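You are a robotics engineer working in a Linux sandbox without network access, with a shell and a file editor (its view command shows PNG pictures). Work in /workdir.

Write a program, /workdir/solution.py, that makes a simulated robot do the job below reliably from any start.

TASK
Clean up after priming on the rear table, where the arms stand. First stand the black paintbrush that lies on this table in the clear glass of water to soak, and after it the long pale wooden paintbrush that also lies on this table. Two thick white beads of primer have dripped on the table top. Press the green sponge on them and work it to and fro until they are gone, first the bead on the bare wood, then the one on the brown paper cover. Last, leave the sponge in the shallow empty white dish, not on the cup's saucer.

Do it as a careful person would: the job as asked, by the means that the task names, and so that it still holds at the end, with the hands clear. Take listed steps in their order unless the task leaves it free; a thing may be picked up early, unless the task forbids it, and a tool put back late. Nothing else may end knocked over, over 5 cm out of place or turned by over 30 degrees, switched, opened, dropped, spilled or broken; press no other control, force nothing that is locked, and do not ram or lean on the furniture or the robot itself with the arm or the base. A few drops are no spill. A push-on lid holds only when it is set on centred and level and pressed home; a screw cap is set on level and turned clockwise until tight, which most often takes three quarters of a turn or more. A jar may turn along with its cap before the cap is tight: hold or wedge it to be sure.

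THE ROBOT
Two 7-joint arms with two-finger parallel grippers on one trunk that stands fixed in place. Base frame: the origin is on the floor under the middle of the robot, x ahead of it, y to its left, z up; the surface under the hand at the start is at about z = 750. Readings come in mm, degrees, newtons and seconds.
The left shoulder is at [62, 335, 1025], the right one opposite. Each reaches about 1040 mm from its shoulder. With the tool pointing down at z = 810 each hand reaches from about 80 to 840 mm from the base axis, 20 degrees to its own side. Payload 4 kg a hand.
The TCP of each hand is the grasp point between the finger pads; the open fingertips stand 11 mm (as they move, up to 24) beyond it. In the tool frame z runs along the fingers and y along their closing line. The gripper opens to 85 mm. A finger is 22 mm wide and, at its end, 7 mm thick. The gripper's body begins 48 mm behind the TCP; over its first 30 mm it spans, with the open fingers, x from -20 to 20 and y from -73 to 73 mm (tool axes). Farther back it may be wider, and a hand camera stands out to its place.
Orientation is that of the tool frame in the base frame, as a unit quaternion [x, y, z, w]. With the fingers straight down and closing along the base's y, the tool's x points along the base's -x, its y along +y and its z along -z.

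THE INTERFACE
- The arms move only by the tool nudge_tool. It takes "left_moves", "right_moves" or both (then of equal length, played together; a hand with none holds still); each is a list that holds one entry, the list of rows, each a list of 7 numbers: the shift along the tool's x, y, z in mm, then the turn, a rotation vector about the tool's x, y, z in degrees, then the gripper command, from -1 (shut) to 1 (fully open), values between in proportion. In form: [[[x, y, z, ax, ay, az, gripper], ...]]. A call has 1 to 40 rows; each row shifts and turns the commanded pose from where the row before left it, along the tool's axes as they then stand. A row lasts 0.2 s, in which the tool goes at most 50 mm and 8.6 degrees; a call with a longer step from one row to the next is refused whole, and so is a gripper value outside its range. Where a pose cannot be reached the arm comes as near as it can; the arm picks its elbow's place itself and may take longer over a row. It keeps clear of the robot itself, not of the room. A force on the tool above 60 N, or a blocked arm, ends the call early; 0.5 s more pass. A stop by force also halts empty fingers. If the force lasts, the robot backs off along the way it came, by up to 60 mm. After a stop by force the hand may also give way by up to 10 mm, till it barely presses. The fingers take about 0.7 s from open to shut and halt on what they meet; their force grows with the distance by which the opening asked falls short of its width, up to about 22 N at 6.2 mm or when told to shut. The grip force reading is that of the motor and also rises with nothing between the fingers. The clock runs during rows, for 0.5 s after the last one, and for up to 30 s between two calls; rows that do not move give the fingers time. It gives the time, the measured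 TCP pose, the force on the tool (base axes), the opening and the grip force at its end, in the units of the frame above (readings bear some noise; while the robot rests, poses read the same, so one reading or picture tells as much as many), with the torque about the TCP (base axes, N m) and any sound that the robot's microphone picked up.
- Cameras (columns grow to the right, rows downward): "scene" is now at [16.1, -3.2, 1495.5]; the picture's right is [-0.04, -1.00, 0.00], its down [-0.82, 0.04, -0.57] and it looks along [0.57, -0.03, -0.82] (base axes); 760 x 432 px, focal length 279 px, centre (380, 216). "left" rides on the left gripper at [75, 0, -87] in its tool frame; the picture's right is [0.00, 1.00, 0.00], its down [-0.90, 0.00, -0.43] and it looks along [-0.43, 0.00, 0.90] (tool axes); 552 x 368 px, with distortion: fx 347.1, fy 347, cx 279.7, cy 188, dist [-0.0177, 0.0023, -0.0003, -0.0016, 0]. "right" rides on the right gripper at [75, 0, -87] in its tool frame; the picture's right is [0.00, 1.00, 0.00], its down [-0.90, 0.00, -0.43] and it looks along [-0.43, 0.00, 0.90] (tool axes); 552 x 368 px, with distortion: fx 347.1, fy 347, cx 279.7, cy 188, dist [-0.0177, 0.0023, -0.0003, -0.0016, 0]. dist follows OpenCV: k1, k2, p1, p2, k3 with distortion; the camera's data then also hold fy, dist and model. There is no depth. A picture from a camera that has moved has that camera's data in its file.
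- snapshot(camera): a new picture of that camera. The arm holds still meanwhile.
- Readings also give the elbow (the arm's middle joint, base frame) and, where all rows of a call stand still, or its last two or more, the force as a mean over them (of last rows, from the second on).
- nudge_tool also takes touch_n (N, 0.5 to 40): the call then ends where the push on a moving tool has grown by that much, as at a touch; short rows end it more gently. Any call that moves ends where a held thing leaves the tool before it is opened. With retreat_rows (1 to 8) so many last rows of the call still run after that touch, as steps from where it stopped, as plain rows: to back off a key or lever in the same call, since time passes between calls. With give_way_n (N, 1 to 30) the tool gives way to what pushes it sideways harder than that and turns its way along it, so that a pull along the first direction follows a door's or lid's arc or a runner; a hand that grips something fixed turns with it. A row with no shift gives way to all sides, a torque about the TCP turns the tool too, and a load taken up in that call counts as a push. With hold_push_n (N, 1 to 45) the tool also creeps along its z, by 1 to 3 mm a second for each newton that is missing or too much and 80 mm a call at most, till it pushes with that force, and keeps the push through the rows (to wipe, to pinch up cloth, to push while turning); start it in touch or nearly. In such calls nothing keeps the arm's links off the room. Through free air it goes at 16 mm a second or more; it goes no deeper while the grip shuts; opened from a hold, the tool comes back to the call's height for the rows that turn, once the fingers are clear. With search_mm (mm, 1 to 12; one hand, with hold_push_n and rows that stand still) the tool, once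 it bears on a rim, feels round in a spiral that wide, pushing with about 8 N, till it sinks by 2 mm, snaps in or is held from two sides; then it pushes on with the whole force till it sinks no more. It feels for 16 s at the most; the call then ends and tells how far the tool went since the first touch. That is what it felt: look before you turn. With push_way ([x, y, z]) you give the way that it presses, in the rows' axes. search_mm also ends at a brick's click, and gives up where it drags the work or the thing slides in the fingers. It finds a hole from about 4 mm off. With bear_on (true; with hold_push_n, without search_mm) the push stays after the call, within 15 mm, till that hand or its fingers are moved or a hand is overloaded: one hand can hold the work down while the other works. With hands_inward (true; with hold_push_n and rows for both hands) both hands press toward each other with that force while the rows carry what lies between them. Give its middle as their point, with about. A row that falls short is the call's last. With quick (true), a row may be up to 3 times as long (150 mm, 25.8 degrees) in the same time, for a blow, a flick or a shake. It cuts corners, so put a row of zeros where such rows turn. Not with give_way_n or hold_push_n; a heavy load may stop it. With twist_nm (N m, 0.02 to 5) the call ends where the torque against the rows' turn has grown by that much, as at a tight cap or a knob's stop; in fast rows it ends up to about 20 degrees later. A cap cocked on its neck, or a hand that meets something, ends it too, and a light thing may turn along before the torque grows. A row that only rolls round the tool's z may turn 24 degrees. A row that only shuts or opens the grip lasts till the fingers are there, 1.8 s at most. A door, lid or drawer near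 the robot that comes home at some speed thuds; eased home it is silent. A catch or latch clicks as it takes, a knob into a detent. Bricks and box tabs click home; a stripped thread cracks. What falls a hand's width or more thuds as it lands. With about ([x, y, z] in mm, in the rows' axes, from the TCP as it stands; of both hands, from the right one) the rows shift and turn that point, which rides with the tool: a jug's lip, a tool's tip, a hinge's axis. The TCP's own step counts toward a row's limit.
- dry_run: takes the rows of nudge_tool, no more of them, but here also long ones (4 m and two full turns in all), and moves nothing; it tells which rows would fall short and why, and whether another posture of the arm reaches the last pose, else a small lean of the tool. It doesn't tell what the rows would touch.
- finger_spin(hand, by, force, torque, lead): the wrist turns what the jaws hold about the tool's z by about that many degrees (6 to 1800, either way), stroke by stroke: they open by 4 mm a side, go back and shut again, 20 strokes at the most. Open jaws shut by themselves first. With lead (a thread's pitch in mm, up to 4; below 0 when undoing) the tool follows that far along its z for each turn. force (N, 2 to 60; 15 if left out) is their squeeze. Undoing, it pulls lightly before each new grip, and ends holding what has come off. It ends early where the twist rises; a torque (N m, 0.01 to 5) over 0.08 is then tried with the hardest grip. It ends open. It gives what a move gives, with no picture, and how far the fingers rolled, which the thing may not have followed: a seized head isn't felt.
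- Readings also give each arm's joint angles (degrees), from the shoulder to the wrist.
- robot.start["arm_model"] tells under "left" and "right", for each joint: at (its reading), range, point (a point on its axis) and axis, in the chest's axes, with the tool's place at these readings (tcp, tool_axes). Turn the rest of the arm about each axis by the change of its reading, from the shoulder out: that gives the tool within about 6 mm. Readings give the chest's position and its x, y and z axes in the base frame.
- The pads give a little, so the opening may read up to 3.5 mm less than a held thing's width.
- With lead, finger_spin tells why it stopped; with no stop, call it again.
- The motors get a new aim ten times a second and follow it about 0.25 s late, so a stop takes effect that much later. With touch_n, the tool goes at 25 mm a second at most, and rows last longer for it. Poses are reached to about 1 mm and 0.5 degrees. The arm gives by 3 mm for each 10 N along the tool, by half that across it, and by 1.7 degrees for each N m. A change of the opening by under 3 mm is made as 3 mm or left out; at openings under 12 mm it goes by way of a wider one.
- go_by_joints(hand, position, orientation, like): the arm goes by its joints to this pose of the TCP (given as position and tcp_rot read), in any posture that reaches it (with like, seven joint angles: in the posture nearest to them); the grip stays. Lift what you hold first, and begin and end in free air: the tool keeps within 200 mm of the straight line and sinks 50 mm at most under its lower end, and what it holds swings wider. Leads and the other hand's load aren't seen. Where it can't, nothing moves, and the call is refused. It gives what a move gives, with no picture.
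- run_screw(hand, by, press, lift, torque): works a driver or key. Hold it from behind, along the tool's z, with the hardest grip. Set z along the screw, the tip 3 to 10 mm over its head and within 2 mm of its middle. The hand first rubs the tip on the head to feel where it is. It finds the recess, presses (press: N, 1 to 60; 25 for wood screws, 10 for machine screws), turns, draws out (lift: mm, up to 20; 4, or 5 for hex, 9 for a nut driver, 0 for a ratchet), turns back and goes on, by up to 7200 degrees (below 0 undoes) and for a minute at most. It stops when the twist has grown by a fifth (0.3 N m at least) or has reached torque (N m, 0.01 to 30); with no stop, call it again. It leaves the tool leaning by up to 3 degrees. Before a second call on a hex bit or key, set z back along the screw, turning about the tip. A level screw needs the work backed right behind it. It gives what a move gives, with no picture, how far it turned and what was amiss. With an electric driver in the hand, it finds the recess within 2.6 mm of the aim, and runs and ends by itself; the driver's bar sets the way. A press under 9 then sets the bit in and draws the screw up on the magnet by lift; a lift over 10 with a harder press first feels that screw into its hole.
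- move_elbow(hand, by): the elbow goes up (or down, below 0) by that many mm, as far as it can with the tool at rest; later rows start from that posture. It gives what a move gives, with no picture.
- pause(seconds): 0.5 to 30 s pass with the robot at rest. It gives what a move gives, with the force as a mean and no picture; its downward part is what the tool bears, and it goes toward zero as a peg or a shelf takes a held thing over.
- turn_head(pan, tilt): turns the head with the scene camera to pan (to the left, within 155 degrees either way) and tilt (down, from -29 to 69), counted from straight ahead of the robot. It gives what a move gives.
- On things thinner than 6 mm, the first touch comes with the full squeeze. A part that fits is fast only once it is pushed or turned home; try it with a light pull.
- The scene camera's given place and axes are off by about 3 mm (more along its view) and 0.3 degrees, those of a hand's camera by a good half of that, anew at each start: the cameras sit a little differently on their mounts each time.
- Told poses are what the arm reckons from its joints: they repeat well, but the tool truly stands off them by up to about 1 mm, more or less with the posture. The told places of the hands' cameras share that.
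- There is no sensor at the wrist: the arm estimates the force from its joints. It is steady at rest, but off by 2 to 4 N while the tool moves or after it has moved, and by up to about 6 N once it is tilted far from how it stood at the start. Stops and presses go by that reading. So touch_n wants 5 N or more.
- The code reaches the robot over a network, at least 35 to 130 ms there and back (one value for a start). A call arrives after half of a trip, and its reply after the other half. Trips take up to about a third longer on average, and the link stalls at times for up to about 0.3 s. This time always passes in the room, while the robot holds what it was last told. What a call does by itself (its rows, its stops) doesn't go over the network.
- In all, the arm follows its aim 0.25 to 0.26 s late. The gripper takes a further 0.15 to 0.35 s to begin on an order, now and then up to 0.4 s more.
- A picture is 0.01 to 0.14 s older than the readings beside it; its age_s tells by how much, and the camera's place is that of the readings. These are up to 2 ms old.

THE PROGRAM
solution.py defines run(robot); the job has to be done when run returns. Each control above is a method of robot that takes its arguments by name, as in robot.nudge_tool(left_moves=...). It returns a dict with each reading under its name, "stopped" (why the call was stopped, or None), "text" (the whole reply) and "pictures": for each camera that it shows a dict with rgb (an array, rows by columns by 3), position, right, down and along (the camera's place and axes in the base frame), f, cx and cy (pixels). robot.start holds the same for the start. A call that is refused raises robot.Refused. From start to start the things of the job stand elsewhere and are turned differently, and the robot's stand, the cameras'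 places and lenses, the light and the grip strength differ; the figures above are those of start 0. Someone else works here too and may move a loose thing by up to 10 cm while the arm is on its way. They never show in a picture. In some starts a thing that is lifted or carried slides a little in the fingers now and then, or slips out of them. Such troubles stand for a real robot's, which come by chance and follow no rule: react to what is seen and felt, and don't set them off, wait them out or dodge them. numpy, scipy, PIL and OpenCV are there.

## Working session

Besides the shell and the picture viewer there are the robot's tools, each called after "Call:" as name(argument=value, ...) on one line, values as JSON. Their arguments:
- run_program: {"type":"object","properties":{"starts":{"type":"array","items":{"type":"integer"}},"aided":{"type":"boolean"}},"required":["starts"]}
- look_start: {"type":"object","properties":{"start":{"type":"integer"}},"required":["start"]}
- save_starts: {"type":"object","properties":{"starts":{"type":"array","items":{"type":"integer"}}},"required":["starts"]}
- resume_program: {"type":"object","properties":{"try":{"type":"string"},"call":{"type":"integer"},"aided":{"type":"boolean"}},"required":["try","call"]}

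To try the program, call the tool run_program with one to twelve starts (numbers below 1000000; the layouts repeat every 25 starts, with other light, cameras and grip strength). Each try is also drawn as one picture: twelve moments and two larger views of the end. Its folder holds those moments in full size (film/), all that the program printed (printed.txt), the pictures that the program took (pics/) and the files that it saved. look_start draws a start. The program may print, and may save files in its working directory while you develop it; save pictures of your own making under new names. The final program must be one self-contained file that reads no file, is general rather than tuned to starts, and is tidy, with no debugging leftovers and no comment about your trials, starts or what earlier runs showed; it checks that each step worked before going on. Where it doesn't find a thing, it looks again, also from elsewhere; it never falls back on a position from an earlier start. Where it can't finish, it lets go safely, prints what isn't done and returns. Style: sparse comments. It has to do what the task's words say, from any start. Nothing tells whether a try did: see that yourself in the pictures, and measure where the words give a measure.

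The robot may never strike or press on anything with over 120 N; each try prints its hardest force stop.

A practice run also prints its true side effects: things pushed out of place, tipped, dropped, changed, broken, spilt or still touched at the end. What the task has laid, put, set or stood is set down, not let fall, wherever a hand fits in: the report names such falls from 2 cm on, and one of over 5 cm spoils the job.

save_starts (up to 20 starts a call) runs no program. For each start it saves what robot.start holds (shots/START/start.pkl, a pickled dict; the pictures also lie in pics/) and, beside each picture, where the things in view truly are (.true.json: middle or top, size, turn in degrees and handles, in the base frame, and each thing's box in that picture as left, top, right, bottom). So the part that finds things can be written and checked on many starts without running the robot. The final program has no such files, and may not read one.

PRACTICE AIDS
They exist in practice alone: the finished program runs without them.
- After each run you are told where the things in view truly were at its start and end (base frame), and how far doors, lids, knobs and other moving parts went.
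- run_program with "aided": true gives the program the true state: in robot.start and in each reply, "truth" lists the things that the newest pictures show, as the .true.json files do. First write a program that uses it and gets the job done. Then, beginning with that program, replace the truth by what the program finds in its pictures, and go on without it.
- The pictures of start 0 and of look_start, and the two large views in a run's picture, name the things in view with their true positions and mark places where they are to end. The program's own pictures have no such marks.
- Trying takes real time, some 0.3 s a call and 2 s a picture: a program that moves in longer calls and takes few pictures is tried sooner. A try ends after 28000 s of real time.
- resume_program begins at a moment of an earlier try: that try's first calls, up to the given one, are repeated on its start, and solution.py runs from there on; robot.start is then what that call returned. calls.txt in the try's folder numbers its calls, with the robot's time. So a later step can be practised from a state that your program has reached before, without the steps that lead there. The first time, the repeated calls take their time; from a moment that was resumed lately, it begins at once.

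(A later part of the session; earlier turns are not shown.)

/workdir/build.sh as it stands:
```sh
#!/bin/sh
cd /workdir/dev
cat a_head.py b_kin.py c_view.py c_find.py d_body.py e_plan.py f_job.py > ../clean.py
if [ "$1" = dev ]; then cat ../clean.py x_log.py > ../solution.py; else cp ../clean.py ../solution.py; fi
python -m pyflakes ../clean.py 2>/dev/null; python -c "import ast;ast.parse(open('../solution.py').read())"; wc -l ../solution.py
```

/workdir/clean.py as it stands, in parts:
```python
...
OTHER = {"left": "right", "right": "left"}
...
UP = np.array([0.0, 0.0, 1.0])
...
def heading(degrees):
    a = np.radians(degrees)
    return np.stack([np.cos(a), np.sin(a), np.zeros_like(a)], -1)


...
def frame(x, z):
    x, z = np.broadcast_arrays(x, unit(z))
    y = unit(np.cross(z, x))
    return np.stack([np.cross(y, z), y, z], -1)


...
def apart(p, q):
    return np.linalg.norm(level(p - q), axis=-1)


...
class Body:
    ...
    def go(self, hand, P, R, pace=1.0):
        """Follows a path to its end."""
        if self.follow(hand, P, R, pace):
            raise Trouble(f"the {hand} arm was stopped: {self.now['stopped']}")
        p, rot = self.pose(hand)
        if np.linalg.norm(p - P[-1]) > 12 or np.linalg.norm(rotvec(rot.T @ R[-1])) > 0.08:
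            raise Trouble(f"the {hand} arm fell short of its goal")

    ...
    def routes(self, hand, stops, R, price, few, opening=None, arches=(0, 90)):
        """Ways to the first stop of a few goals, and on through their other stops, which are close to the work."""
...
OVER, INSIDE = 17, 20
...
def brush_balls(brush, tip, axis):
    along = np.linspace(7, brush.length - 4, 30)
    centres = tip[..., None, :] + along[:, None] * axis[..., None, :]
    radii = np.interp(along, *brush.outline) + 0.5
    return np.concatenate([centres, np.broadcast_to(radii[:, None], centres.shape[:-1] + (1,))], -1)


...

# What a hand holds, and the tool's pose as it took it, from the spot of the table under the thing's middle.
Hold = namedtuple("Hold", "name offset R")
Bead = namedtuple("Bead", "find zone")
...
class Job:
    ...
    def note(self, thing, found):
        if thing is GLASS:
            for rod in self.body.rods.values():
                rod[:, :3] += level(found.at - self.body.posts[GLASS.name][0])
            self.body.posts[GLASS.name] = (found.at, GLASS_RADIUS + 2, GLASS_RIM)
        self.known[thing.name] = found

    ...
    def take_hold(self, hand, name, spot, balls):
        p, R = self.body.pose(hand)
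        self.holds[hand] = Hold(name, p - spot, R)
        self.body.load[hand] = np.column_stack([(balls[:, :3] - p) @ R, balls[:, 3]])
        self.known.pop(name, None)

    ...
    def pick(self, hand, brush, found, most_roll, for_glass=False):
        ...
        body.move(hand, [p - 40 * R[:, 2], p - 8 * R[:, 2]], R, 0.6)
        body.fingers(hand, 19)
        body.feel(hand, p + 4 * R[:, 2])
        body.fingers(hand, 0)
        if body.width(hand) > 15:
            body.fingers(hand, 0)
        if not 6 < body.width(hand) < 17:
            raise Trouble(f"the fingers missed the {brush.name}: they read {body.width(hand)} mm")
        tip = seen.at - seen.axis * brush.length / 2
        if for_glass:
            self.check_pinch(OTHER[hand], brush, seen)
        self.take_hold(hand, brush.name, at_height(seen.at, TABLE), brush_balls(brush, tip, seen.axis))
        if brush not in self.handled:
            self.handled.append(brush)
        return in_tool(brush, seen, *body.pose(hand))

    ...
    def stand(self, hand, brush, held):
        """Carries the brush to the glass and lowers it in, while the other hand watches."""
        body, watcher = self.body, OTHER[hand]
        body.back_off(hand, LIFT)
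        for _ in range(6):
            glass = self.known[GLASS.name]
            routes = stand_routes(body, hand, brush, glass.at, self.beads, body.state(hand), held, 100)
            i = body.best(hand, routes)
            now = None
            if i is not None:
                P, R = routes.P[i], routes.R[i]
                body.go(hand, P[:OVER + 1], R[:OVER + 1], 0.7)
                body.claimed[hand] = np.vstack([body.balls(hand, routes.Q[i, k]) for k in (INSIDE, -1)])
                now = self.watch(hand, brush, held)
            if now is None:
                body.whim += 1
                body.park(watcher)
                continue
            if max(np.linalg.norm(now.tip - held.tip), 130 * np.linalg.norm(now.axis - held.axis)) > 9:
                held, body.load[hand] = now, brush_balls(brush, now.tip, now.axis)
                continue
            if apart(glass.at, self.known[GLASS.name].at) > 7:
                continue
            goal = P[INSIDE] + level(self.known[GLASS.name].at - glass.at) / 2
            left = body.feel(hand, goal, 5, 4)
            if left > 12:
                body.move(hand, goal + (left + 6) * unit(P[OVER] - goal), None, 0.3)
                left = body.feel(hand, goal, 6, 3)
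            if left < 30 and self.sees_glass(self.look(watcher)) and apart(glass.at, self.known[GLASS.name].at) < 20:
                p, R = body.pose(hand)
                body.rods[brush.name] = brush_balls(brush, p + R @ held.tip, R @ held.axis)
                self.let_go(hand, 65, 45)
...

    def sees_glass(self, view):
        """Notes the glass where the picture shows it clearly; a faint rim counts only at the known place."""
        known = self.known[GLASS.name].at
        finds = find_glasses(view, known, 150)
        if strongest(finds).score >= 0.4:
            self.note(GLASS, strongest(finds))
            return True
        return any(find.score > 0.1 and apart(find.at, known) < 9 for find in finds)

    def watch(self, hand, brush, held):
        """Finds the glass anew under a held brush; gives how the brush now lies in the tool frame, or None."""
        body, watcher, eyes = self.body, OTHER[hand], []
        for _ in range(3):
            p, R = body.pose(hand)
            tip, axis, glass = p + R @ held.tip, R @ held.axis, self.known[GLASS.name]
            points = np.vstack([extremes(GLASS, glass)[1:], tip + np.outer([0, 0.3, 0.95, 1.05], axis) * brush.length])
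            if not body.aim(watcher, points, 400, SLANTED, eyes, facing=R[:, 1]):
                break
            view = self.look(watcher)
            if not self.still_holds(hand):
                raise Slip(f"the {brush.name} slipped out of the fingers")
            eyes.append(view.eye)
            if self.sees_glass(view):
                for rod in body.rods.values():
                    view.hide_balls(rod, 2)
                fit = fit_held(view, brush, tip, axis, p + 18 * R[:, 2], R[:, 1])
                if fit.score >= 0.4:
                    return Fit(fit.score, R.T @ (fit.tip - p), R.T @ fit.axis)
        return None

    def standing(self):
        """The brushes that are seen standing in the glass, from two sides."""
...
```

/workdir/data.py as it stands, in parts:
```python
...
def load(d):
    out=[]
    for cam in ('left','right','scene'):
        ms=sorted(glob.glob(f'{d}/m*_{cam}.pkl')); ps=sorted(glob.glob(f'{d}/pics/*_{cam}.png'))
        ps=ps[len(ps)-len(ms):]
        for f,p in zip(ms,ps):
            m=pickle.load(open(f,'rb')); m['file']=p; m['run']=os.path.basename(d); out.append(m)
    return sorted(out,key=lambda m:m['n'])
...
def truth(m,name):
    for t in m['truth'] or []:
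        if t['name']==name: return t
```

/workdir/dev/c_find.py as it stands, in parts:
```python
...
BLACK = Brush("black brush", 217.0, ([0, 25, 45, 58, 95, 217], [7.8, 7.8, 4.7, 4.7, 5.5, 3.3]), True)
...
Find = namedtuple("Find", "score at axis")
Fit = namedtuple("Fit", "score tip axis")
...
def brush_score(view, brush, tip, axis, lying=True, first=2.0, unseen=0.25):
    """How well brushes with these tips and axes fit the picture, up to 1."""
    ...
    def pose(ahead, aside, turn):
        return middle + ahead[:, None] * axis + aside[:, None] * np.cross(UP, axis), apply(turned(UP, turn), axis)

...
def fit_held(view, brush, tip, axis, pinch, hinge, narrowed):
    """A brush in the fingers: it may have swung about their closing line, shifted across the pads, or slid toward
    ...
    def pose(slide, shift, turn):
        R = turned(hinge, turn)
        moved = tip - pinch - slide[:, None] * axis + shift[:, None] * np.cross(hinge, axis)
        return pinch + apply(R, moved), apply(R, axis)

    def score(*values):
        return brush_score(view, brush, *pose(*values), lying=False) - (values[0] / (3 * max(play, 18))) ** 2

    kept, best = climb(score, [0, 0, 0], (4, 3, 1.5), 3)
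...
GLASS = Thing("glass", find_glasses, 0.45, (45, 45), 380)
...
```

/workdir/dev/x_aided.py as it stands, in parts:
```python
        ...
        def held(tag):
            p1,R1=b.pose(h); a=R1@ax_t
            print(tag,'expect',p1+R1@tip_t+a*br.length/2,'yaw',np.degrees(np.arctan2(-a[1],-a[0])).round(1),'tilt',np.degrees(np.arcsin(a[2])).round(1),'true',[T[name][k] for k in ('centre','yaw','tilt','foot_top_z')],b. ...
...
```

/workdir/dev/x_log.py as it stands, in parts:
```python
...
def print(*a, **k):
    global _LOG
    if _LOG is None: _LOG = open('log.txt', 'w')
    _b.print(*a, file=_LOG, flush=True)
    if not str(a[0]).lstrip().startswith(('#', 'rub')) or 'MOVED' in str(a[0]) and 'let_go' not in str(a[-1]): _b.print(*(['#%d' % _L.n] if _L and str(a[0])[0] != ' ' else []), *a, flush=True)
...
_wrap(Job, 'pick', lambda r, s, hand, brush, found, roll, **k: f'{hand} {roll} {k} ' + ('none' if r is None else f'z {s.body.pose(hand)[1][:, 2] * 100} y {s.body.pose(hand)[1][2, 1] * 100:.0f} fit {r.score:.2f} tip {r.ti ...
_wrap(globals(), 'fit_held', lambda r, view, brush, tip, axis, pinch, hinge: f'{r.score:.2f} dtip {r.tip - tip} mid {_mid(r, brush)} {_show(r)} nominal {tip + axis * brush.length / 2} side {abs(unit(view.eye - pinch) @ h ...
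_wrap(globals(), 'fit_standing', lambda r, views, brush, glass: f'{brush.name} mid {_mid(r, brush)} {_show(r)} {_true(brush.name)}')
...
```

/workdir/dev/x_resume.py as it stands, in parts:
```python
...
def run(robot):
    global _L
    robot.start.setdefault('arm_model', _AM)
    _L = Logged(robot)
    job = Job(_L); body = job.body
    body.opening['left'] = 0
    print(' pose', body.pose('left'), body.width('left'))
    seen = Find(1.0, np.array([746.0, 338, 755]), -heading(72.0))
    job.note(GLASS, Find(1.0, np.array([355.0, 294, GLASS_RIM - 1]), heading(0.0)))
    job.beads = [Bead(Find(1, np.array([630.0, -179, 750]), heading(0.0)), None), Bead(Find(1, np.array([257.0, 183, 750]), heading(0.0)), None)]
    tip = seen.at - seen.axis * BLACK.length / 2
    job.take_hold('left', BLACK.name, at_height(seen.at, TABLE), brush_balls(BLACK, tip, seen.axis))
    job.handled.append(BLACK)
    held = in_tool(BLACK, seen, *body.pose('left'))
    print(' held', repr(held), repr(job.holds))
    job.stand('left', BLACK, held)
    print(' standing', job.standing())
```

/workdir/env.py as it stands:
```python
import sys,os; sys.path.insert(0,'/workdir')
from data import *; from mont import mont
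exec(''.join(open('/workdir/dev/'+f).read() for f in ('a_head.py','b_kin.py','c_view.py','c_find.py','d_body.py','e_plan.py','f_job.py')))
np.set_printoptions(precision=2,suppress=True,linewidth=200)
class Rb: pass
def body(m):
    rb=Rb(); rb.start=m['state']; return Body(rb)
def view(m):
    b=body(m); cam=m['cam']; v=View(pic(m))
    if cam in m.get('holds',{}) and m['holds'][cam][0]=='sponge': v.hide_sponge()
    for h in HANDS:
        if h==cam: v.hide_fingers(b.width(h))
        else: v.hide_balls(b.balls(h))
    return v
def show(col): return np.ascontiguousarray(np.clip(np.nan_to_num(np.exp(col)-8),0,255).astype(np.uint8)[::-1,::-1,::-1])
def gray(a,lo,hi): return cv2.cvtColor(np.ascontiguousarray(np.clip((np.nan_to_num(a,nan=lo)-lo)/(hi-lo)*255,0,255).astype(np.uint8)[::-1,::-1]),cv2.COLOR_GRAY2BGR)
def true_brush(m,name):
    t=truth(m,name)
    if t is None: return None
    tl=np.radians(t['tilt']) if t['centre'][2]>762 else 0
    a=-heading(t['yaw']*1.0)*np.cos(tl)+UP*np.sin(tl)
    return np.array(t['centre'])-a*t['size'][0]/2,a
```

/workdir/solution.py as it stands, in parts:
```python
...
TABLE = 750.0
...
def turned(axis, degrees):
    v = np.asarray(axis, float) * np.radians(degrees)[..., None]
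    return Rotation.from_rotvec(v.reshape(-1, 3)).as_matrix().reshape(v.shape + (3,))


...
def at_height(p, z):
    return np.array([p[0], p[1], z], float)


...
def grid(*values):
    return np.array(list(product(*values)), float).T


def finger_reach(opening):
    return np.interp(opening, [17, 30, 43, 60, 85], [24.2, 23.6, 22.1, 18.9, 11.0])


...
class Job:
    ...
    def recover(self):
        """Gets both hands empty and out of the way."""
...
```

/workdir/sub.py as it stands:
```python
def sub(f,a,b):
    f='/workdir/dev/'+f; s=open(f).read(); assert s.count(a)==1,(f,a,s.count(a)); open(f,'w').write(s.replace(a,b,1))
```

View /workdir/view/b.png

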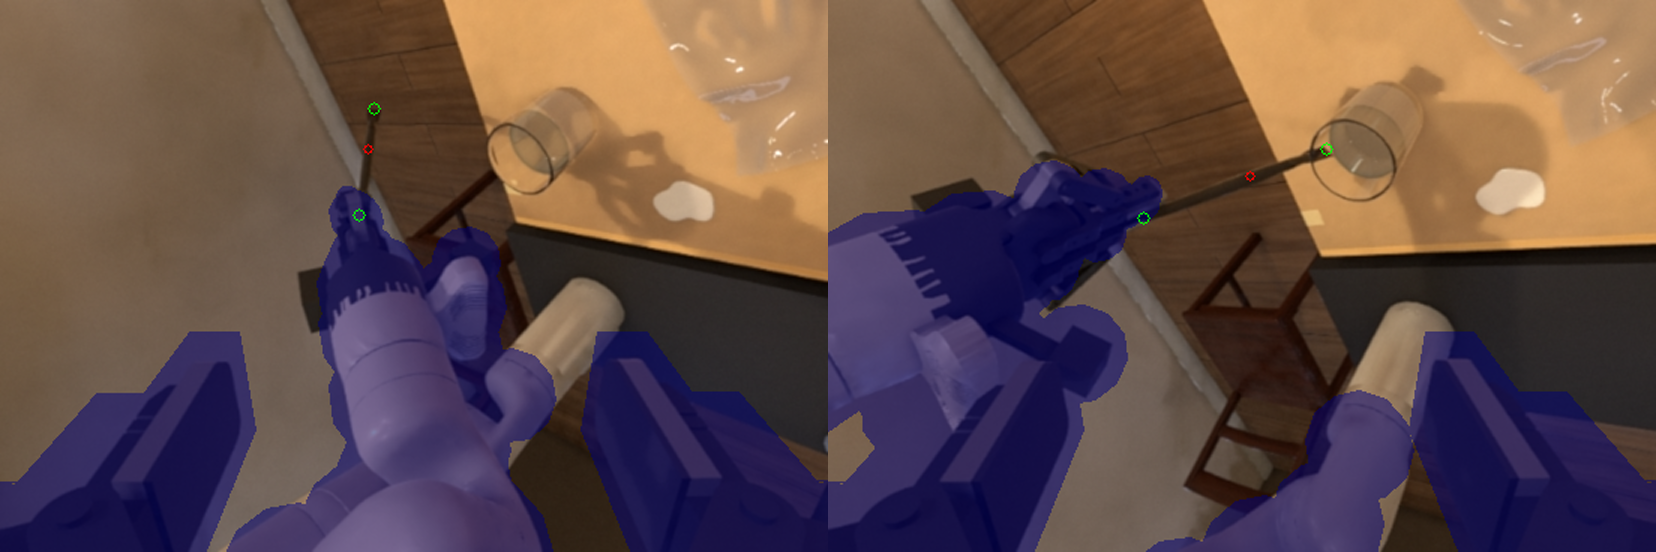

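```bash
cd /workdir && python - <<'E'
from sub import sub
sub('c_find.py','''        return brush_score(view, brush, *pose(*values), lying=False) - (values[0] / (3 * max(play, 18))) ** 2
''','''        doubt = values[0] / (3 * np.where(values[0] > 0, max(play, 18), 18))
        return brush_score(view, brush, *pose(*values), lying=False) - doubt ** 2
''')
sub('f_job.py','''# What a hand holds, and the tool's pose as it took it, from the spot of the table under the thing's middle.
Hold = namedtuple("Hold", "name offset R")''','''# What a hand holds, with its opening and pose as it took it, from the spot of the table under the thing's middle.
Hold = namedtuple("Hold", "name width offset R")''')
sub('f_job.py','Hold(name, p - spot, R)','Hold(name, self.body.width(hand), p - spot, R)')
sub('f_job.py','fit = fit_held(view, brush, tip, axis, p + 18 * R[:, 2], R[:, 1])','fit = fit_held(view, brush, tip, axis, p + 18 * R[:, 2], R[:, 1], narrowed)')
sub('f_job.py','''        body, watcher, eyes = self.body, OTHER[hand], []
''','''        body, watcher, eyes = self.body, OTHER[hand], []
        narrowed = self.holds[hand].width - body.width(hand)
''')
sub('f_job.py','''                P, R = routes.P[i], routes.R[i]
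                body.go(hand, P[:OVER + 1], R[:OVER + 1], 0.7)
''','''                P, R = routes.P[i], routes.R[i]
                arrived = self.carry(hand, P[:OVER + 1], R[:OVER + 1])
''')
sub('f_job.py','''            if apart(glass.at, self.known[GLASS.name].at) > 7:
                continue
''','''            if not arrived or apart(glass.at, self.known[GLASS.name].at) > 7:
                continue
''')
sub('f_job.py','''    def sees_glass(self, view):''','''    def carry(self, hand, P, R):
        """Follows a path, but stops short of its end if the fingers tell that the brush has slid."""
        body = self.body
        width, short = body.width(hand), (apart(P, P[-1]) > 110).sum()
        if short:
            body.go(hand, P[:short], R[:short], 0.7)
            if body.width(hand) < width - 1:
                return False
        body.go(hand, P[short:], R[short:], 0.7)
        return True

    def sees_glass(self, view):''')
s=open('dev/x_log.py').read()
s=s.replace("lambda r, view, brush, tip, axis, pinch, hinge: f'{r.score:.2f} dtip","lambda r, view, brush, tip, axis, pinch, hinge, nar: f'{r.score:.2f} nar {nar:.1f} dtip")
open('dev/x_log.py','w').write(s)
E
grep -n "m\['holds'\]\[hand\]\[1\]" *.py
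./build.sh dev; awk 'length>120' clean.py
python - <<'E'
s=open('/workdir/dev/x_resume.py').read()
a=s.index("    seen = Find("); b=s.index("    job.note(GLASS")
c=s.index("    tip = seen.at"); 
s=s[:a]+s[b:c]+'''    held = Fit(1.0, np.array([141.8, 0.6, 20.7]), np.array([-1.0, 0, 0]))
    job.holds['left'] = Hold(BLACK.name, 11.2, np.array([-11.2, -31.4, 25.2]), frame(heading(72.0), -UP))
    body.load['left'] = brush_balls(BLACK, held.tip, held.axis)
    job.handled.append(BLACK)
    keep = body.back_off
    def once(*a): body.back_off = keep
    body.back_off = once
    job.stand('left', BLACK, held)
    print(' standing', job.standing())
'''
open('/workdir/dev/x_resume2.py','w').write(s)
E
cat dev/x_resume2.py >> solution.py
```

```text
heldset2.py:16:            p,R=body(m).pose(hand); key=(name,tuple(m['holds'][hand][1]))
1602 ../solution.py
```

Call:
resume_program(try="015_start86", call=37, aided=true)

```text
start 86: the program ran to its end; ended at 115 s after 21 calls; force stops 0; side effects: none; picture: runs/020_start86/film.png
truly, at the start (base frame, mm): flat paintbrush middle [746.0, 338.0, 755.0], turned 72.0 degrees; brush water glass middle [355.0, 294.0, 796.0], turned 44.0 degrees; bristle paintbrush middle [467.0, -287.0, 756.0], turned -134.0 degrees; sponge middle [275.0, -328.0, 766.0]; drip dish middle [306.0, -575.0, 758.0], turned 42.0 degrees; coffee cup middle [598.0, -533.0, 783.0], turned -55.0 degrees; plastic wrapping film middle [458.0, 80.0, 754.0], its own corners [[620.0, 26.0, 758.0], [542.0, 230.0, 754.0], [304.0, 124.0, 762.0], [375.0, -29.0, 782.0]], 90% lying open; saucer middle [591.0, -523.0, 760.0], turned 90.0 degrees; kitchen roll middle [819.0, -311.0, 862.0], turned 90.0 degrees; glasses case lid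 middle [583.0, -678.0, 779.0], turned to -0.0 degrees (shut 0.0, open 95.0)
truly, at the end (base frame, mm): flat paintbrush middle [372.0, 325.0, 849.0], turned -120.0 degrees; brush water glass middle [355.0, 294.0, 796.0], turned 44.0 degrees; bristle paintbrush middle [467.0, -287.0, 756.0], turned -134.0 degrees; sponge middle [275.0, -328.0, 766.0]; drip dish middle [306.0, -575.0, 758.0], turned 42.0 degrees; plastic wrapping film middle [458.0, 80.0, 754.0], its own corners [[620.0, 26.0, 758.0], [542.0, 230.0, 754.0], [304.0, 124.0, 762.0], [375.0, -29.0, 782.0]], 90% lying open
truly, parts that move: glasses case lid turns from 0 (shut) to 95 (open) degrees: -0 at the start, -0 to -0 on the way, -0 at the end
 pose (array([ 389.2,  353.9, 1005.6]), array([[-0.3, -0.9,  0.2],
       [-0.5,  0.3,  0.8],
       [-0.9,  0.1, -0.5]])) 10.9
 standing [Brush(name='black brush', length=217.0, outline=([0, 25, 45, 58, 95, 217], [7.8, 7.8, 4.7, 4.7, 5.5, 3.3]), dark=True)]
```

```bash
cd /workdir && cat runs/020_start86/log.txt; sed -n 34,42p runs/020_start86/calls.txt
```

```text
 pose (array([ 389.2,  353.9, 1005.6]), array([[-0.3, -0.9,  0.2],
       [-0.5,  0.3,  0.8],
       [-0.9,  0.1, -0.5]])) 10.9
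#5 t=85 fit_held 0.58 nar 0.3 dtip [-0.4 -2.2  1.6] mid [386.5 349.1 967.2] (0.58 [357.9 299.6 875. ] -120/58) nominal [386.9 351.2 965.6] side 0.55 w [10.9] true [388.0, 350.0, 967.0] -120.0 [871.0, 1062.0]
#6 t=92 feel [stand] left 2.0 F [-1.3, 1.1, -2.0] 
#15 t=108 survey False roll [ 817.6 -303.9  975. ]
#18 t=112 confirm glass guess (0.45 [353.5 295.6 841. ] -180/0) -> (0.79 [352.2 296.8 841. ] -180/0) true [355.0, 294.0, 796.0] 44.0 [750.0, 842.0]
#21 t=115 fit_standing black brush mid [369.7 326.6 848. ] (0.92 [337.  272.2 760. ] -121/54) true [372.0, 325.0, 849.0] -120.0 [759.0, 939.0]
 standing [Brush(name='black brush', length=217.0, outline=([0, 25, 45, 58, 95, 217], [7.8, 7.8, 4.7, 4.7, 5.5, 3.3]), dark=True)]
34 66.3 s nudge_tool
35 68.5 s nudge_tool
36 68.9 s dry_run
37 77.3 s nudge_tool
38 77.8 s dry_run
39 79.2 s nudge_tool
40 79.6 s dry_run
41 84.8 s nudge_tool
42 84.9 s snapshot
```

```bash
cd /workdir && ./build.sh dev && python - <<'E'
s=open('/workdir/dev/x_resume.py').read()
s=s.replace("    job.stand('left', BLACK, held)",'''    keep = job.carry
    def once(hand, P, R):
        job.carry = keep; body.go(hand, P, R, 0.7); print(' width', body.width(hand)); return True
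    job.carry = once
    try: job.stand('left', BLACK, held)
    except Trouble as t: print(' trouble', t); job.recover()''')
open('/workdir/solution.py','a').write(s)
E
```

```text
1602 ../solution.py
```

Call:
resume_program(try="015_start86", call=34, aided=true)

```text
start 86: the program ran to its end; ended at 113 s after 22 calls; force stops 0; side effects: none; picture: runs/021_start86/film.png
truly, at the start (base frame, mm): flat paintbrush middle [746.0, 338.0, 755.0], turned 72.0 degrees; brush water glass middle [355.0, 294.0, 796.0], turned 44.0 degrees; bristle paintbrush middle [467.0, -287.0, 756.0], turned -134.0 degrees; sponge middle [275.0, -328.0, 766.0]; drip dish middle [306.0, -575.0, 758.0], turned 42.0 degrees; coffee cup middle [598.0, -533.0, 783.0], turned -55.0 degrees; plastic wrapping film middle [458.0, 80.0, 754.0], its own corners [[620.0, 26.0, 758.0], [542.0, 230.0, 754.0], [304.0, 124.0, 762.0], [375.0, -29.0, 782.0]], 90% lying open; saucer middle [591.0, -523.0, 760.0], turned 90.0 degrees; kitchen roll middle [819.0, -311.0, 862.0], turned 90.0 degrees; glasses case lid middle [583.0, -678.0, 779.0], turned to -0.0 degrees (shut 0.0, open 95.0)
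truly, at the end (base frame, mm): flat paintbrush middle [371.0, 325.0, 849.0], turned -120.0 degrees; brush water glass middle [355.0, 294.0, 796.0], turned 44.0 degrees; bristle paintbrush middle [467.0, -287.0, 756.0], turned -134.0 degrees; sponge middle [275.0, -328.0, 766.0]; drip dish middle [306.0, -575.0, 758.0], turned 42.0 degrees; plastic wrapping film middle [458.0, 80.0, 754.0], its own corners [[620.0, 26.0, 758.0], [542.0, 230.0, 754.0], [304.0, 124.0, 762.0], [375.0, -29.0, 782.0]], 90% lying open
truly, parts that move: glasses case lid turns from 0 (shut) to 95 (open) degrees: -0 at the start, -0 to -0 on the way, -0 at the end
 pose (array([734.8, 306.6, 775.2]), array([[ 0.3,  1. ,  0. ],
       [ 1. , -0.3,  0. ],
       [ 0. ,  0. , -1. ]])) 11.2
 held Fit(score=1.0, tip=array([141.8,   0.6,  20.7]), axis=array([-1.,  0., -0.])) {'left': Hold(name='black brush', width=11.2, offset=array([-11.2, -31.4,  25.2]), R=array([[ 0.3,  1. ,  0. ],
       [ 1. , -0.3,  0. ],
       [ 0. ,  0. , -1. ]]))}
 width 10.9
 standing [Brush(name='black brush', length=217.0, outline=([0, 25, 45, 58, 95, 217], [7.8, 7.8, 4.7, 4.7, 5.5, 3.3]), dark=True)]
```

```bash
cd /workdir && cat runs/021_start86/log.txt
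```

```text
 pose (array([734.8, 306.6, 775.2]), array([[ 0.3,  1. ,  0. ],
       [ 1. , -0.3,  0. ],
       [ 0. ,  0. , -1. ]])) 11.2
 held Fit(score=1.0, tip=array([141.8,   0.6,  20.7]), axis=array([-1.,  0., -0.])) {'left': Hold(name='black brush', width=11.2, offset=array([-11.2, -31.4,  25.2]), R=array([[ 0.3,  1. ,  0. ],
       [ 1. , -0.3,  0. ],
       [ 0. ,  0. , -1. ]]))}
 width 10.9
#6 t=83 fit_held 0.55 nar 0.3 dtip [-0.8 -3.7  2.2] mid [387.5 349.7 967.1] (0.55 [358.8 299.2 875.5] -120/58) nominal [388.  352.  965.7] side 0.54 w [10.9] true [389.0, 350.0, 966.0] -120.0 [871.0, 1061.0]
#7 t=90 feel [stand] left 1.1 F [0.3, 2.1, -1.0] 
#16 t=106 survey False roll [ 817.7 -303.9  975. ]
#19 t=110 confirm glass guess (0.46 [353.8 295.9 841. ] -180/0) -> (0.82 [352. 297. 841.] -180/0) true [355.0, 294.0, 796.0] 44.0 [750.0, 842.0]
#22 t=113 fit_standing black brush mid [368.8 326.5 847. ] (0.92 [335.6 270.8 760. ] -121/53) true [371.0, 325.0, 849.0] -120.0 [759.0, 939.0]
 standing [Brush(name='black brush', length=217.0, outline=([0, 25, 45, 58, 95, 217], [7.8, 7.8, 4.7, 4.7, 5.5, 3.3]), dark=True)]
```

```bash
cd /workdir && ./build.sh dev && cat dev/x_resume2.py >> solution.py && python - <<'E'
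s=open('/workdir/solution.py').read()
s=s.replace("    job.stand('left', BLACK, held)\n","""    try: job.stand('left', BLACK, held)
    except Trouble as t: print(' trouble', t); job.recover()
""")
open('/workdir/solution.py','w').write(s)
E
```

```text
1602 ../solution.py
```

Call:
resume_program(try="016_start86", call=37, aided=true)

```text
start 86: the program ran to its end; ended at 115 s after 21 calls; force stops 0; side effects: none; picture: runs/022_start86/film.png
truly, at the start (base frame, mm): flat paintbrush middle [746.0, 338.0, 755.0], turned 72.0 degrees; brush water glass middle [355.0, 294.0, 796.0], turned 44.0 degrees; bristle paintbrush middle [467.0, -287.0, 756.0], turned -134.0 degrees; sponge middle [275.0, -328.0, 766.0]; drip dish middle [306.0, -575.0, 758.0], turned 42.0 degrees; coffee cup middle [598.0, -533.0, 783.0], turned -55.0 degrees; plastic wrapping film middle [458.0, 80.0, 754.0], its own corners [[620.0, 26.0, 758.0], [542.0, 230.0, 754.0], [304.0, 124.0, 762.0], [375.0, -29.0, 782.0]], 90% lying open; saucer middle [591.0, -523.0, 760.0], turned 90.0 degrees; kitchen roll middle [819.0, -311.0, 862.0], turned 90.0 degrees; glasses case lid middle [583.0, -678.0, 779.0], turned to -0.0 degrees (shut 0.0, open 95.0)
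truly, at the end (base frame, mm): flat paintbrush middle [371.0, 325.0, 849.0], turned -120.0 degrees; brush water glass middle [355.0, 294.0, 796.0], turned 44.0 degrees; bristle paintbrush middle [467.0, -287.0, 756.0], turned -134.0 degrees; sponge middle [275.0, -328.0, 766.0]; drip dish middle [306.0, -575.0, 758.0], turned 42.0 degrees; plastic wrapping film middle [458.0, 80.0, 754.0], its own corners [[620.0, 26.0, 758.0], [542.0, 230.0, 754.0], [304.0, 124.0, 762.0], [375.0, -29.0, 782.0]], 90% lying open
truly, parts that move: glasses case lid turns from 0 (shut) to 95 (open) degrees: -0 at the start, -0 to -0 on the way, -0 at the end
 pose (array([ 393.5,  349.7, 1005.2]), array([[-0.3, -0.9,  0.2],
       [-0.5,  0.3,  0.8],
       [-0.8,  0.1, -0.5]])) 11.2
 standing [Brush(name='black brush', length=217.0, outline=([0, 25, 45, 58, 95, 217], [7.8, 7.8, 4.7, 4.7, 5.5, 3.3]), dark=True)]
```

```bash
cd /workdir && cat runs/022_start86/log.txt
```

```text
 pose (array([ 393.5,  349.7, 1005.2]), array([[-0.3, -0.9,  0.2],
       [-0.5,  0.3,  0.8],
       [-0.8,  0.1, -0.5]])) 11.2
#5 t=84 fit_held 0.54 nar 0.0 dtip [-0.3 -1.5  0.9] mid [387.8 349.1 966.5] (0.54 [359.4 299.5 874.3] -120/58) nominal [388.2 350.5 965.6] side 0.55 w [11.2] true [389.0, 350.0, 966.0] -119.0 [871.0, 1062.0]
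#6 t=91 feel [stand] left 2.2 F [0.2, 1.7, -0.2] 
#15 t=107 survey False roll [ 817.6 -303.9  975. ]
#18 t=111 confirm glass guess (0.45 [353.8 295.6 841. ] -180/0) -> (0.79 [352.1 296.7 841. ] -180/0) true [355.0, 294.0, 796.0] 44.0 [750.0, 842.0]
#21 t=115 fit_standing black brush mid [369.  325.5 846.1] (0.92 [336.  268.3 760. ] -120/53) true [371.0, 325.0, 849.0] -120.0 [759.0, 939.0]
 standing [Brush(name='black brush', length=217.0, outline=([0, 25, 45, 58, 95, 217], [7.8, 7.8, 4.7, 4.7, 5.5, 3.3]), dark=True)]
```

```bash
cd /workdir && cat > dev/x_inject2.py <<'E'

# ======== emulated slide (development only)
_lied = set(); _odd = {}
_bg = brush_grasps
def brush_grasps(brush, found, most_roll):
    if not _odd.get('on'): return _bg(brush, found, most_roll)
    share, pitch, roll, way = grid((_odd['share'],), _odd['pitch'], (-5, 0, 5), (1, -1))
    R = turned(found.axis, roll) @ turned(np.cross(UP, found.axis), pitch) @ frame(way[:, None] * found.axis, -UP)
    half = np.interp(share * brush.length, *brush.outline)
    spot = at_height(found.at, TABLE) + (share[:, None] - 0.5) * brush.length * found.axis + half[:, None] * UP
    corner = 11 * np.abs(R[:, 2, 0]) + (half + 7) * np.abs(R[:, 2, 1])
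    back = finger_reach(0) + (half - corner) / R[:, 2, 2]
    return spot - back[:, None] * R[..., 2], R, -np.abs(pitch) / 5 + 10 + np.abs(roll) / 5
_pick = Job.pick
def _lying_pick(self, hand, brush, found, most_roll, for_glass=False):
    _odd.update(on=for_glass and brush not in _lied, share=0.92 if brush.dark else 0.86, pitch=(15, 30, 40))
    held = _pick(self, hand, brush, found, most_roll, for_glass)
    if held and _odd['on']:
        _lied.add(brush.name and brush)
        way = np.sign(held.tip[0])
        print(' real', held, self.body.width(hand))
        held = Fit(1.0, np.array([way * (143 if brush.dark else 158), 0, 20]), np.array([-way, 0, 0.0]))
        self.body.load[hand] = brush_balls(brush, held.tip, held.axis)
        self.holds[hand] = self.holds[hand]._replace(width=11.0 if brush.dark else 12.8)
    return held
Job.pick = _lying_pick
Job.wipe = lambda self, which: None
Job.put_away = lambda self: None
E
sed -i 's/brush not in _lied/brush.name not in _lied/; s/_lied.add(brush.name and brush)/_lied.add(brush.name)/' dev/x_inject2.py
./build.sh dev; cat dev/x_inject2.py >> solution.py
python - <<'E'
from env import *
ax=np.array([1.,0,0]); R=turned(np.cross(UP,ax),30.)@frame(ax,-UP); print('tip in tool',R.T@(-200*ax))
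E
```

```text
1602 ../solution.py
tip in tool [-173.21    0.    100.  ]
```

Call:
run_program(starts=[0,1,2,3,6,7,11,13], aided=true)

```text
start 0: the program ran to its end; ended at 133 s after 75 calls; force stops 0; side effects: none; picture: runs/023_start0/film.png
truly, at the start (base frame, mm): flat paintbrush middle [673.0, 10.0, 755.0], turned 95.0 degrees; brush water glass middle [541.0, 286.0, 796.0], turned -149.0 degrees; bristle paintbrush middle [598.0, -395.0, 756.0], turned 9.0 degrees; sponge middle [496.0, -214.0, 766.0]; drip dish middle [302.0, -251.0, 758.0], turned -109.0 degrees; glass pebble middle [319.0, -61.0, 753.0], turned 90.0 degrees; plastic wrapping film middle [458.0, 80.0, 754.0], its own corners [[620.0, 26.0, 758.0], [542.0, 230.0, 754.0], [304.0, 124.0, 762.0], [375.0, -29.0, 782.0]], 90% lying open
truly, at the end (base frame, mm): flat paintbrush middle [673.0, 10.0, 755.0], turned 95.0 degrees; brush water glass middle [541.0, 286.0, 796.0], turned -149.0 degrees; bristle paintbrush middle [598.0, -395.0, 756.0], turned 9.0 degrees; sponge middle [496.0, -214.0, 766.0]; drip dish middle [302.0, -251.0, 758.0], turned -109.0 degrees
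truly, parts that move: easel prop leg turns from 0 (shut) to 43 (open) degrees: 42.7 at the start, 42.7 to 42.7 on the way, 42.7 at the end
#14 Done: find the two beads
#22 Trouble: <lambda>() takes 6 positional arguments but 7 were given
#32 Trouble: <lambda>() takes 6 positional arguments but 7 were given
#42 Trouble: <lambda>() takes 6 positional arguments but 7 were given
#52 Trouble: <lambda>() takes 6 positional arguments but 7 were given
#62 Trouble: <lambda>() takes 6 positional arguments but 7 were given
#70 Trouble: <lambda>() takes 6 positional arguments but 7 were given
#75 Not done: stand the black brush in the glass; stand the pale brush in the glass; wipe the bead off the wood; wipe the bead off the paper; leave the sponge in the dish; check the brushes and clear the hands
#75 time 133.5 calls 75

start 1: the program ran to its end; ended at 311 s after 180 calls; force stops 0; side effects: none; picture: runs/023_start1/film.png
truly, at the start (base frame, mm): flat paintbrush middle [763.0, 272.0, 755.0], turned 39.0 degrees; brush water glass middle [579.0, 230.0, 796.0], turned 173.0 degrees; bristle paintbrush middle [651.0, -361.0, 756.0], turned -179.0 degrees; sponge middle [598.0, -169.0, 766.0]; drip dish middle [367.0, -401.0, 758.0], turned 162.0 degrees; glass pebble middle [326.0, -115.0, 753.0], turned -110.0 degrees
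truly, at the end (base frame, mm): flat paintbrush middle [762.0, 275.0, 755.0], turned 41.0 degrees; brush water glass middle [579.0, 230.0, 796.0], turned 173.0 degrees; bristle paintbrush middle [651.0, -361.0, 756.0], turned -179.0 degrees; sponge middle [598.0, -169.0, 766.0]; drip dish middle [367.0, -401.0, 758.0], turned 162.0 degrees
#14 Done: find the two beads
#34 Trouble: <lambda>() takes 6 positional arguments but 7 were given
#62 Trouble: <lambda>() takes 6 positional arguments but 7 were given
#90 Trouble: <lambda>() takes 6 positional arguments but 7 were given
#118 Trouble: <lambda>() takes 6 positional arguments but 7 were given
#146 Trouble: <lambda>() takes 6 positional arguments but 7 were given
#174 Trouble: <lambda>() takes 6 positional arguments but 7 were given
#180 Not done: stand the black brush in the glass; stand the pale brush in the glass; wipe the bead off the wood; wipe the bead off the paper; leave the sponge in the dish; check the brushes and clear the hands
#180 time 311.0 calls 180

start 2: the program ran to its end; ended at 297 s after 174 calls; force stops 0; side effects: none; picture: runs/023_start2/film.png
truly, at the start (base frame, mm): flat paintbrush middle [759.0, 418.0, 755.0], turned 87.0 degrees; brush water glass middle [399.0, 466.0, 796.0], turned -176.0 degrees; bristle paintbrush middle [676.0, -260.0, 756.0], turned -175.0 degrees; sponge middle [523.0, -174.0, 766.0]; drip dish middle [466.0, -384.0, 758.0], turned -27.0 degrees; plastic wrapping film middle [558.0, 180.0, 754.0], its own corners [[720.0, 126.0, 758.0], [642.0, 330.0, 754.0], [404.0, 224.0, 762.0], [475.0, 71.0, 782.0]], 90% lying open; glass pebble middle [326.0, 35.0, 753.0], turned -110.0 degrees
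truly, at the end (base frame, mm): flat paintbrush middle [763.0, 425.0, 755.0], turned 92.0 degrees; brush water glass middle [399.0, 466.0, 796.0], turned -176.0 degrees; bristle paintbrush middle [676.0, -260.0, 756.0], turned -175.0 degrees; sponge middle [523.0, -174.0, 766.0]; drip dish middle [466.0, -384.0, 758.0], turned -27.0 degrees
#14 Done: find the two beads
#34 Trouble: <lambda>() takes 6 positional arguments but 7 were given
#62 Trouble: <lambda>() takes 6 positional arguments but 7 were given
#90 Trouble: <lambda>() takes 6 positional arguments but 7 were given
  #113 MOVED flat paintbrush [762.0, 418.0, 755.0] -> [763.0, 427.0, 755.0] 89.0 96.0 pick:black soak:black
#113 Trouble: what was held slipped out of the fingers
#141 Trouble: <lambda>() takes 6 positional arguments but 7 were given
#169 Trouble: <lambda>() takes 6 positional arguments but 7 were given
#174 Not done: stand the black brush in the glass; stand the pale brush in the glass; wipe the bead off the wood; wipe the bead off the paper; leave the sponge in the dish; check the brushes and clear the hands
#174 time 297.3 calls 174

start 3: the program ran to its end; ended at 142 s after 77 calls; force stops 0; side effects: none; picture: runs/023_start3/film.png
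truly, at the start (base frame, mm): flat paintbrush middle [680.0, 11.0, 755.0], turned 100.0 degrees; brush water glass middle [437.0, 316.0, 796.0], turned 124.0 degrees; bristle paintbrush middle [581.0, -402.0, 756.0], turned 19.0 degrees; sponge middle [231.0, -236.0, 766.0]; drip dish middle [436.0, -609.0, 758.0], turned 154.0 degrees; plastic wrapping film middle [458.0, 30.0, 754.0], its own corners [[620.0, -24.0, 758.0], [542.0, 180.0, 754.0], [304.0, 74.0, 762.0], [375.0, -79.0, 782.0]], 90% lying open; pencil sketch middle [770.0, 140.0, 750.0], its own corners [[889.0, 106.0, 750.0], [747.0, 261.0, 750.0], [651.0, 173.0, 750.0], [793.0, 18.0, 750.0]], 100% lying open; coffee cup middle [598.0, -583.0, 783.0], turned -55.0 degrees; kitchen roll middle [819.0, -361.0, 862.0], turned 90.0 degrees
truly, at the end (base frame, mm): flat paintbrush middle [680.0, 11.0, 755.0], turned 100.0 degrees; brush water glass middle [437.0, 316.0, 796.0], turned 124.0 degrees; bristle paintbrush middle [581.0, -402.0, 756.0], turned 19.0 degrees; sponge middle [231.0, -236.0, 766.0]; drip dish middle [436.0, -609.0, 758.0], turned 154.0 degrees
truly, parts that move: easel prop leg turns from 0 (shut) to 43 (open) degrees: 42.7 at the start, 42.7 to 42.7 on the way, 42.7 at the end
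#14 Done: find the two beads
#22 Trouble: <lambda>() takes 6 positional arguments but 7 were given
#32 Trouble: <lambda>() takes 6 positional arguments but 7 were given
#42 Trouble: <lambda>() takes 6 positional arguments but 7 were given
#52 Trouble: <lambda>() takes 6 positional arguments but 7 were given
#62 Trouble: <lambda>() takes 6 positional arguments but 7 were given
#72 Trouble: <lambda>() takes 6 positional arguments but 7 were given
#77 Not done: stand the black brush in the glass; stand the pale brush in the glass; wipe the bead off the wood; wipe the bead off the paper; leave the sponge in the dish; check the brushes and clear the hands
#77 time 142.2 calls 77

start 6: the program ran to its end; ended at 332 s after 182 calls; force stops 0; side effects: none; picture: runs/023_start6/film.png
truly, at the start (base frame, mm): flat paintbrush middle [717.0, 45.0, 755.0], turned -104.0 degrees; brush water glass middle [347.0, 270.0, 796.0], turned 19.0 degrees; bristle paintbrush middle [399.0, -260.0, 756.0], turned 14.0 degrees; sponge middle [514.0, -406.0, 766.0]; drip dish middle [337.0, -439.0, 758.0], turned 54.0 degrees; coffee cup middle [648.0, -583.0, 783.0], turned -55.0 degrees; saucer middle [641.0, -573.0, 760.0], turned 90.0 degrees; plastic wrapping film middle [508.0, 30.0, 754.0], its own corners [[670.0, -24.0, 758.0], [592.0, 179.0, 754.0], [354.0, 74.0, 762.0], [425.0, -79.0, 782.0]], 90% lying open
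truly, at the end (base frame, mm): flat paintbrush middle [717.0, 46.0, 755.0], turned -101.0 degrees; brush water glass middle [347.0, 270.0, 796.0], turned 19.0 degrees; bristle paintbrush middle [399.0, -260.0, 756.0], turned 14.0 degrees; sponge middle [514.0, -406.0, 766.0]; drip dish middle [337.0, -439.0, 758.0], turned 54.0 degrees
truly, parts that move: easel prop leg turns from 0 (shut) to 43 (open) degrees: 42.7 at the start, 42.7 to 42.7 on the way, 42.7 at the end
#15 Done: find the two beads
  #30 MOVED pencil sketch [820.0, 139.0, 750.0] -> [826.0, 140.0, 750.0] None None pick:black soak:black
#35 Trouble: <lambda>() takes 6 positional arguments but 7 were given
#63 Trouble: <lambda>() takes 6 positional arguments but 7 were given
#92 Trouble: <lambda>() takes 6 positional arguments but 7 were given
  #116 MOVED pencil sketch [824.0, 145.0, 750.0] -> [830.0, 144.0, 750.0] None None pick:black soak:black
#121 Trouble: <lambda>() takes 6 positional arguments but 7 were given
#149 Trouble: <lambda>() takes 6 positional arguments but 7 were given
  #172 MOVED pencil sketch [810.0, 143.0, 750.0] -> [804.0, 144.0, 750.0] None None pick:black soak:black
#177 Trouble: <lambda>() takes 6 positional arguments but 7 were given
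#182 Not done: stand the black brush in the glass; stand the pale brush in the glass; wipe the bead off the wood; wipe the bead off the paper; leave the sponge in the dish; check the brushes and clear the hands
#182 time 331.7 calls 182

start 7: the program ran to its end; ended at 260 s after 156 calls; force stops 0; side effects: none; picture: runs/023_start7/film.png
truly, at the start (base frame, mm): flat paintbrush middle [711.0, 377.0, 755.0], turned -46.0 degrees; brush water glass middle [381.0, 388.0, 796.0], turned -159.0 degrees; bristle paintbrush middle [570.0, -237.0, 756.0], turned 170.0 degrees; sponge middle [440.0, -118.0, 766.0]; drip dish middle [300.0, -435.0, 758.0], turned 176.0 degrees; plastic wrapping film middle [508.0, 130.0, 754.0], its own corners [[670.0, 76.0, 758.0], [592.0, 280.0, 754.0], [354.0, 174.0, 762.0], [425.0, 21.0, 782.0]], 90% lying open
truly, at the end (base frame, mm): flat paintbrush middle [711.0, 378.0, 755.0], turned -51.0 degrees; brush water glass middle [381.0, 388.0, 796.0], turned -159.0 degrees; bristle paintbrush middle [570.0, -237.0, 756.0], turned 170.0 degrees; sponge middle [440.0, -118.0, 766.0]; drip dish middle [300.0, -435.0, 758.0], turned 176.0 degrees
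#14 Done: find the two beads
#32 Trouble: <lambda>() takes 6 positional arguments but 7 were given
#48 Trouble: <lambda>() takes 6 positional arguments but 7 were given
#77 Trouble: <lambda>() takes 6 positional arguments but 7 were given
#105 Trouble: <lambda>() takes 6 positional arguments but 7 were given
#134 Trouble: <lambda>() takes 6 positional arguments but 7 were given
#150 Trouble: <lambda>() takes 6 positional arguments but 7 were given
#156 Not done: stand the black brush in the glass; stand the pale brush in the glass; wipe the bead off the wood; wipe the bead off the paper; leave the sponge in the dish; check the brushes and clear the hands
#156 time 260.2 calls 156

start 11: the program ran to its end; ended at 331 s after 183 calls; force stops 0; side effects: sketch was pushed out of place; picture: runs/023_start11/film.png
truly, at the start (base frame, mm): flat paintbrush middle [746.0, 338.0, 755.0], turned 72.0 degrees; brush water glass middle [355.0, 294.0, 796.0], turned 44.0 degrees; bristle paintbrush middle [467.0, -287.0, 756.0], turned -134.0 degrees; sponge middle [275.0, -328.0, 766.0]; drip dish middle [306.0, -575.0, 758.0], turned 42.0 degrees; plastic wrapping film middle [458.0, 80.0, 754.0], its own corners [[620.0, 26.0, 758.0], [542.0, 230.0, 754.0], [304.0, 124.0, 762.0], [375.0, -29.0, 782.0]], 90% lying open
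truly, at the end (base frame, mm): flat paintbrush middle [730.0, 340.0, 757.0], turned 62.0 degrees; brush water glass middle [355.0, 294.0, 796.0], turned 44.0 degrees; bristle paintbrush middle [467.0, -287.0, 756.0], turned -134.0 degrees; sponge middle [275.0, -328.0, 766.0]; drip dish middle [306.0, -575.0, 758.0], turned 42.0 degrees
truly, parts that move: easel prop leg turns from 0 (shut) to 43 (open) degrees: 42.7 at the start, 42.7 to 42.7 on the way, 42.7 at the end
#15 Done: find the two beads
  #30 MOVED pencil sketch [771.0, 191.0, 750.0] -> [774.0, 196.0, 758.0] None None pick:black soak:black
#35 Trouble: <lambda>() takes 6 positional arguments but 7 were given
#63 Trouble: <lambda>() takes 6 positional arguments but 7 were given
  #86 MOVED pencil sketch [756.0, 201.0, 760.0] -> [750.0, 198.0, 760.0] None None pick:black soak:black
#91 Trouble: <lambda>() takes 6 positional arguments but 7 were given
  #115 MOVED pencil sketch [762.0, 200.0, 759.0] -> [754.0, 196.0, 760.0] None None pick:black soak:black
#120 Trouble: <lambda>() takes 6 positional arguments but 7 were given
#148 Trouble: <lambda>() takes 6 positional arguments but 7 were given
#177 Trouble: <lambda>() takes 6 positional arguments but 7 were given
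#183 Not done: stand the black brush in the glass; stand the pale brush in the glass; wipe the bead off the wood; wipe the bead off the paper; leave the sponge in the dish; check the brushes and clear the hands
#183 time 330.5 calls 183

start 13: the program ran to its end; ended at 128 s after 77 calls; force stops 0; side effects: none; picture: runs/023_start13/film.png
truly, at the start (base frame, mm): flat paintbrush middle [821.0, 321.0, 755.0], turned -38.0 degrees; brush water glass middle [661.0, 344.0, 796.0], turned -26.0 degrees; bristle paintbrush middle [676.0, -356.0, 756.0], turned 35.0 degrees; sponge middle [376.0, -189.0, 766.0]; drip dish middle [476.0, -494.0, 758.0], turned 73.0 degrees
truly, at the end (base frame, mm): flat paintbrush middle [821.0, 321.0, 755.0], turned -38.0 degrees; brush water glass middle [661.0, 344.0, 796.0], turned -26.0 degrees; bristle paintbrush middle [676.0, -356.0, 756.0], turned 35.0 degrees; sponge middle [376.0, -189.0, 766.0]; drip dish middle [476.0, -494.0, 758.0], turned 73.0 degrees
#14 Done: find the two beads
#22 Trouble: <lambda>() takes 6 positional arguments but 7 were given
#32 Trouble: <lambda>() takes 6 positional arguments but 7 were given
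#42 Trouble: <lambda>() takes 6 positional arguments but 7 were given
#52 Trouble: <lambda>() takes 6 positional arguments but 7 were given
#62 Trouble: <lambda>() takes 6 positional arguments but 7 were given
#72 Trouble: <lambda>() takes 6 positional arguments but 7 were given
#77 Not done: stand the black brush in the glass; stand the pale brush in the glass; wipe the bead off the wood; wipe the bead off the paper; leave the sponge in the dish; check the brushes and clear the hands
#77 time 128.3 calls 77
```

```bash
cd /workdir && grep -H "MOVED" runs/00[5-9]*/log.txt runs/01*/log.txt | grep -v -E "paintbrush|sponge" | cut -c1-200; python - <<'E'
from env import *
import glob
# where the pinch lies relative to the sketch, and how much the sketch changed
for d in sorted(glob.glob('runs/009*')+glob.glob('runs/01[0134]*')+glob.glob('runs/023*')):
    if not os.path.exists(d+'/log.txt'): continue
    M=load(d); sk=[(m['n'],truth(m,'pencil sketch')) for m in M if truth(m,'pencil sketch')]
    pin=[m for m in M if m['tag'].startswith('check_pinch:black')]
    if not sk or not pin: continue
    m=pin[0]; p,R=body(m).pose(OTHER[m['cam']]); q=p+24*R[:,2]
    t0=sk[0][1]; t1=sk[-1][1]
    key=[k for k in t0 if 'corner' in k][0]
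    C=np.array(t0[key],np.float32)[:,:2]
    dist=cv2.pointPolygonTest(C,(float(q[0]),float(q[1])),True)
    if dist>-25: print(d,'inside by %.0f'%dist,t0['centre'],t1['centre'],np.abs(np.array(t1[key])-t0[key]).max(0),sk[-1][0]>m['n'])
E
```

```text
runs/013_start18/log.txt:  #33 MOVED plastic wrapping film [555.0, -19.0, 754.0] -> [547.0, -16.0, 754.0] None None let_go slide_inward
runs/016_start86/log.txt:  #8 MOVED brush water glass [355.0, 294.0, 796.0] -> [361.0, 275.0, 796.0] 44.0 35.0 stand:blackTraceback (most recent call last):
  File "<stdin>", line 13, in <module>
cv2.error: OpenCV(4.12.0) /io/opencv/modules/imgproc/src/geometry.cpp:105: error: (-215:Assertion failed) total >= 0 && (depth == CV_32S || depth == CV_32F) in function 'pointPolygonTest'
```

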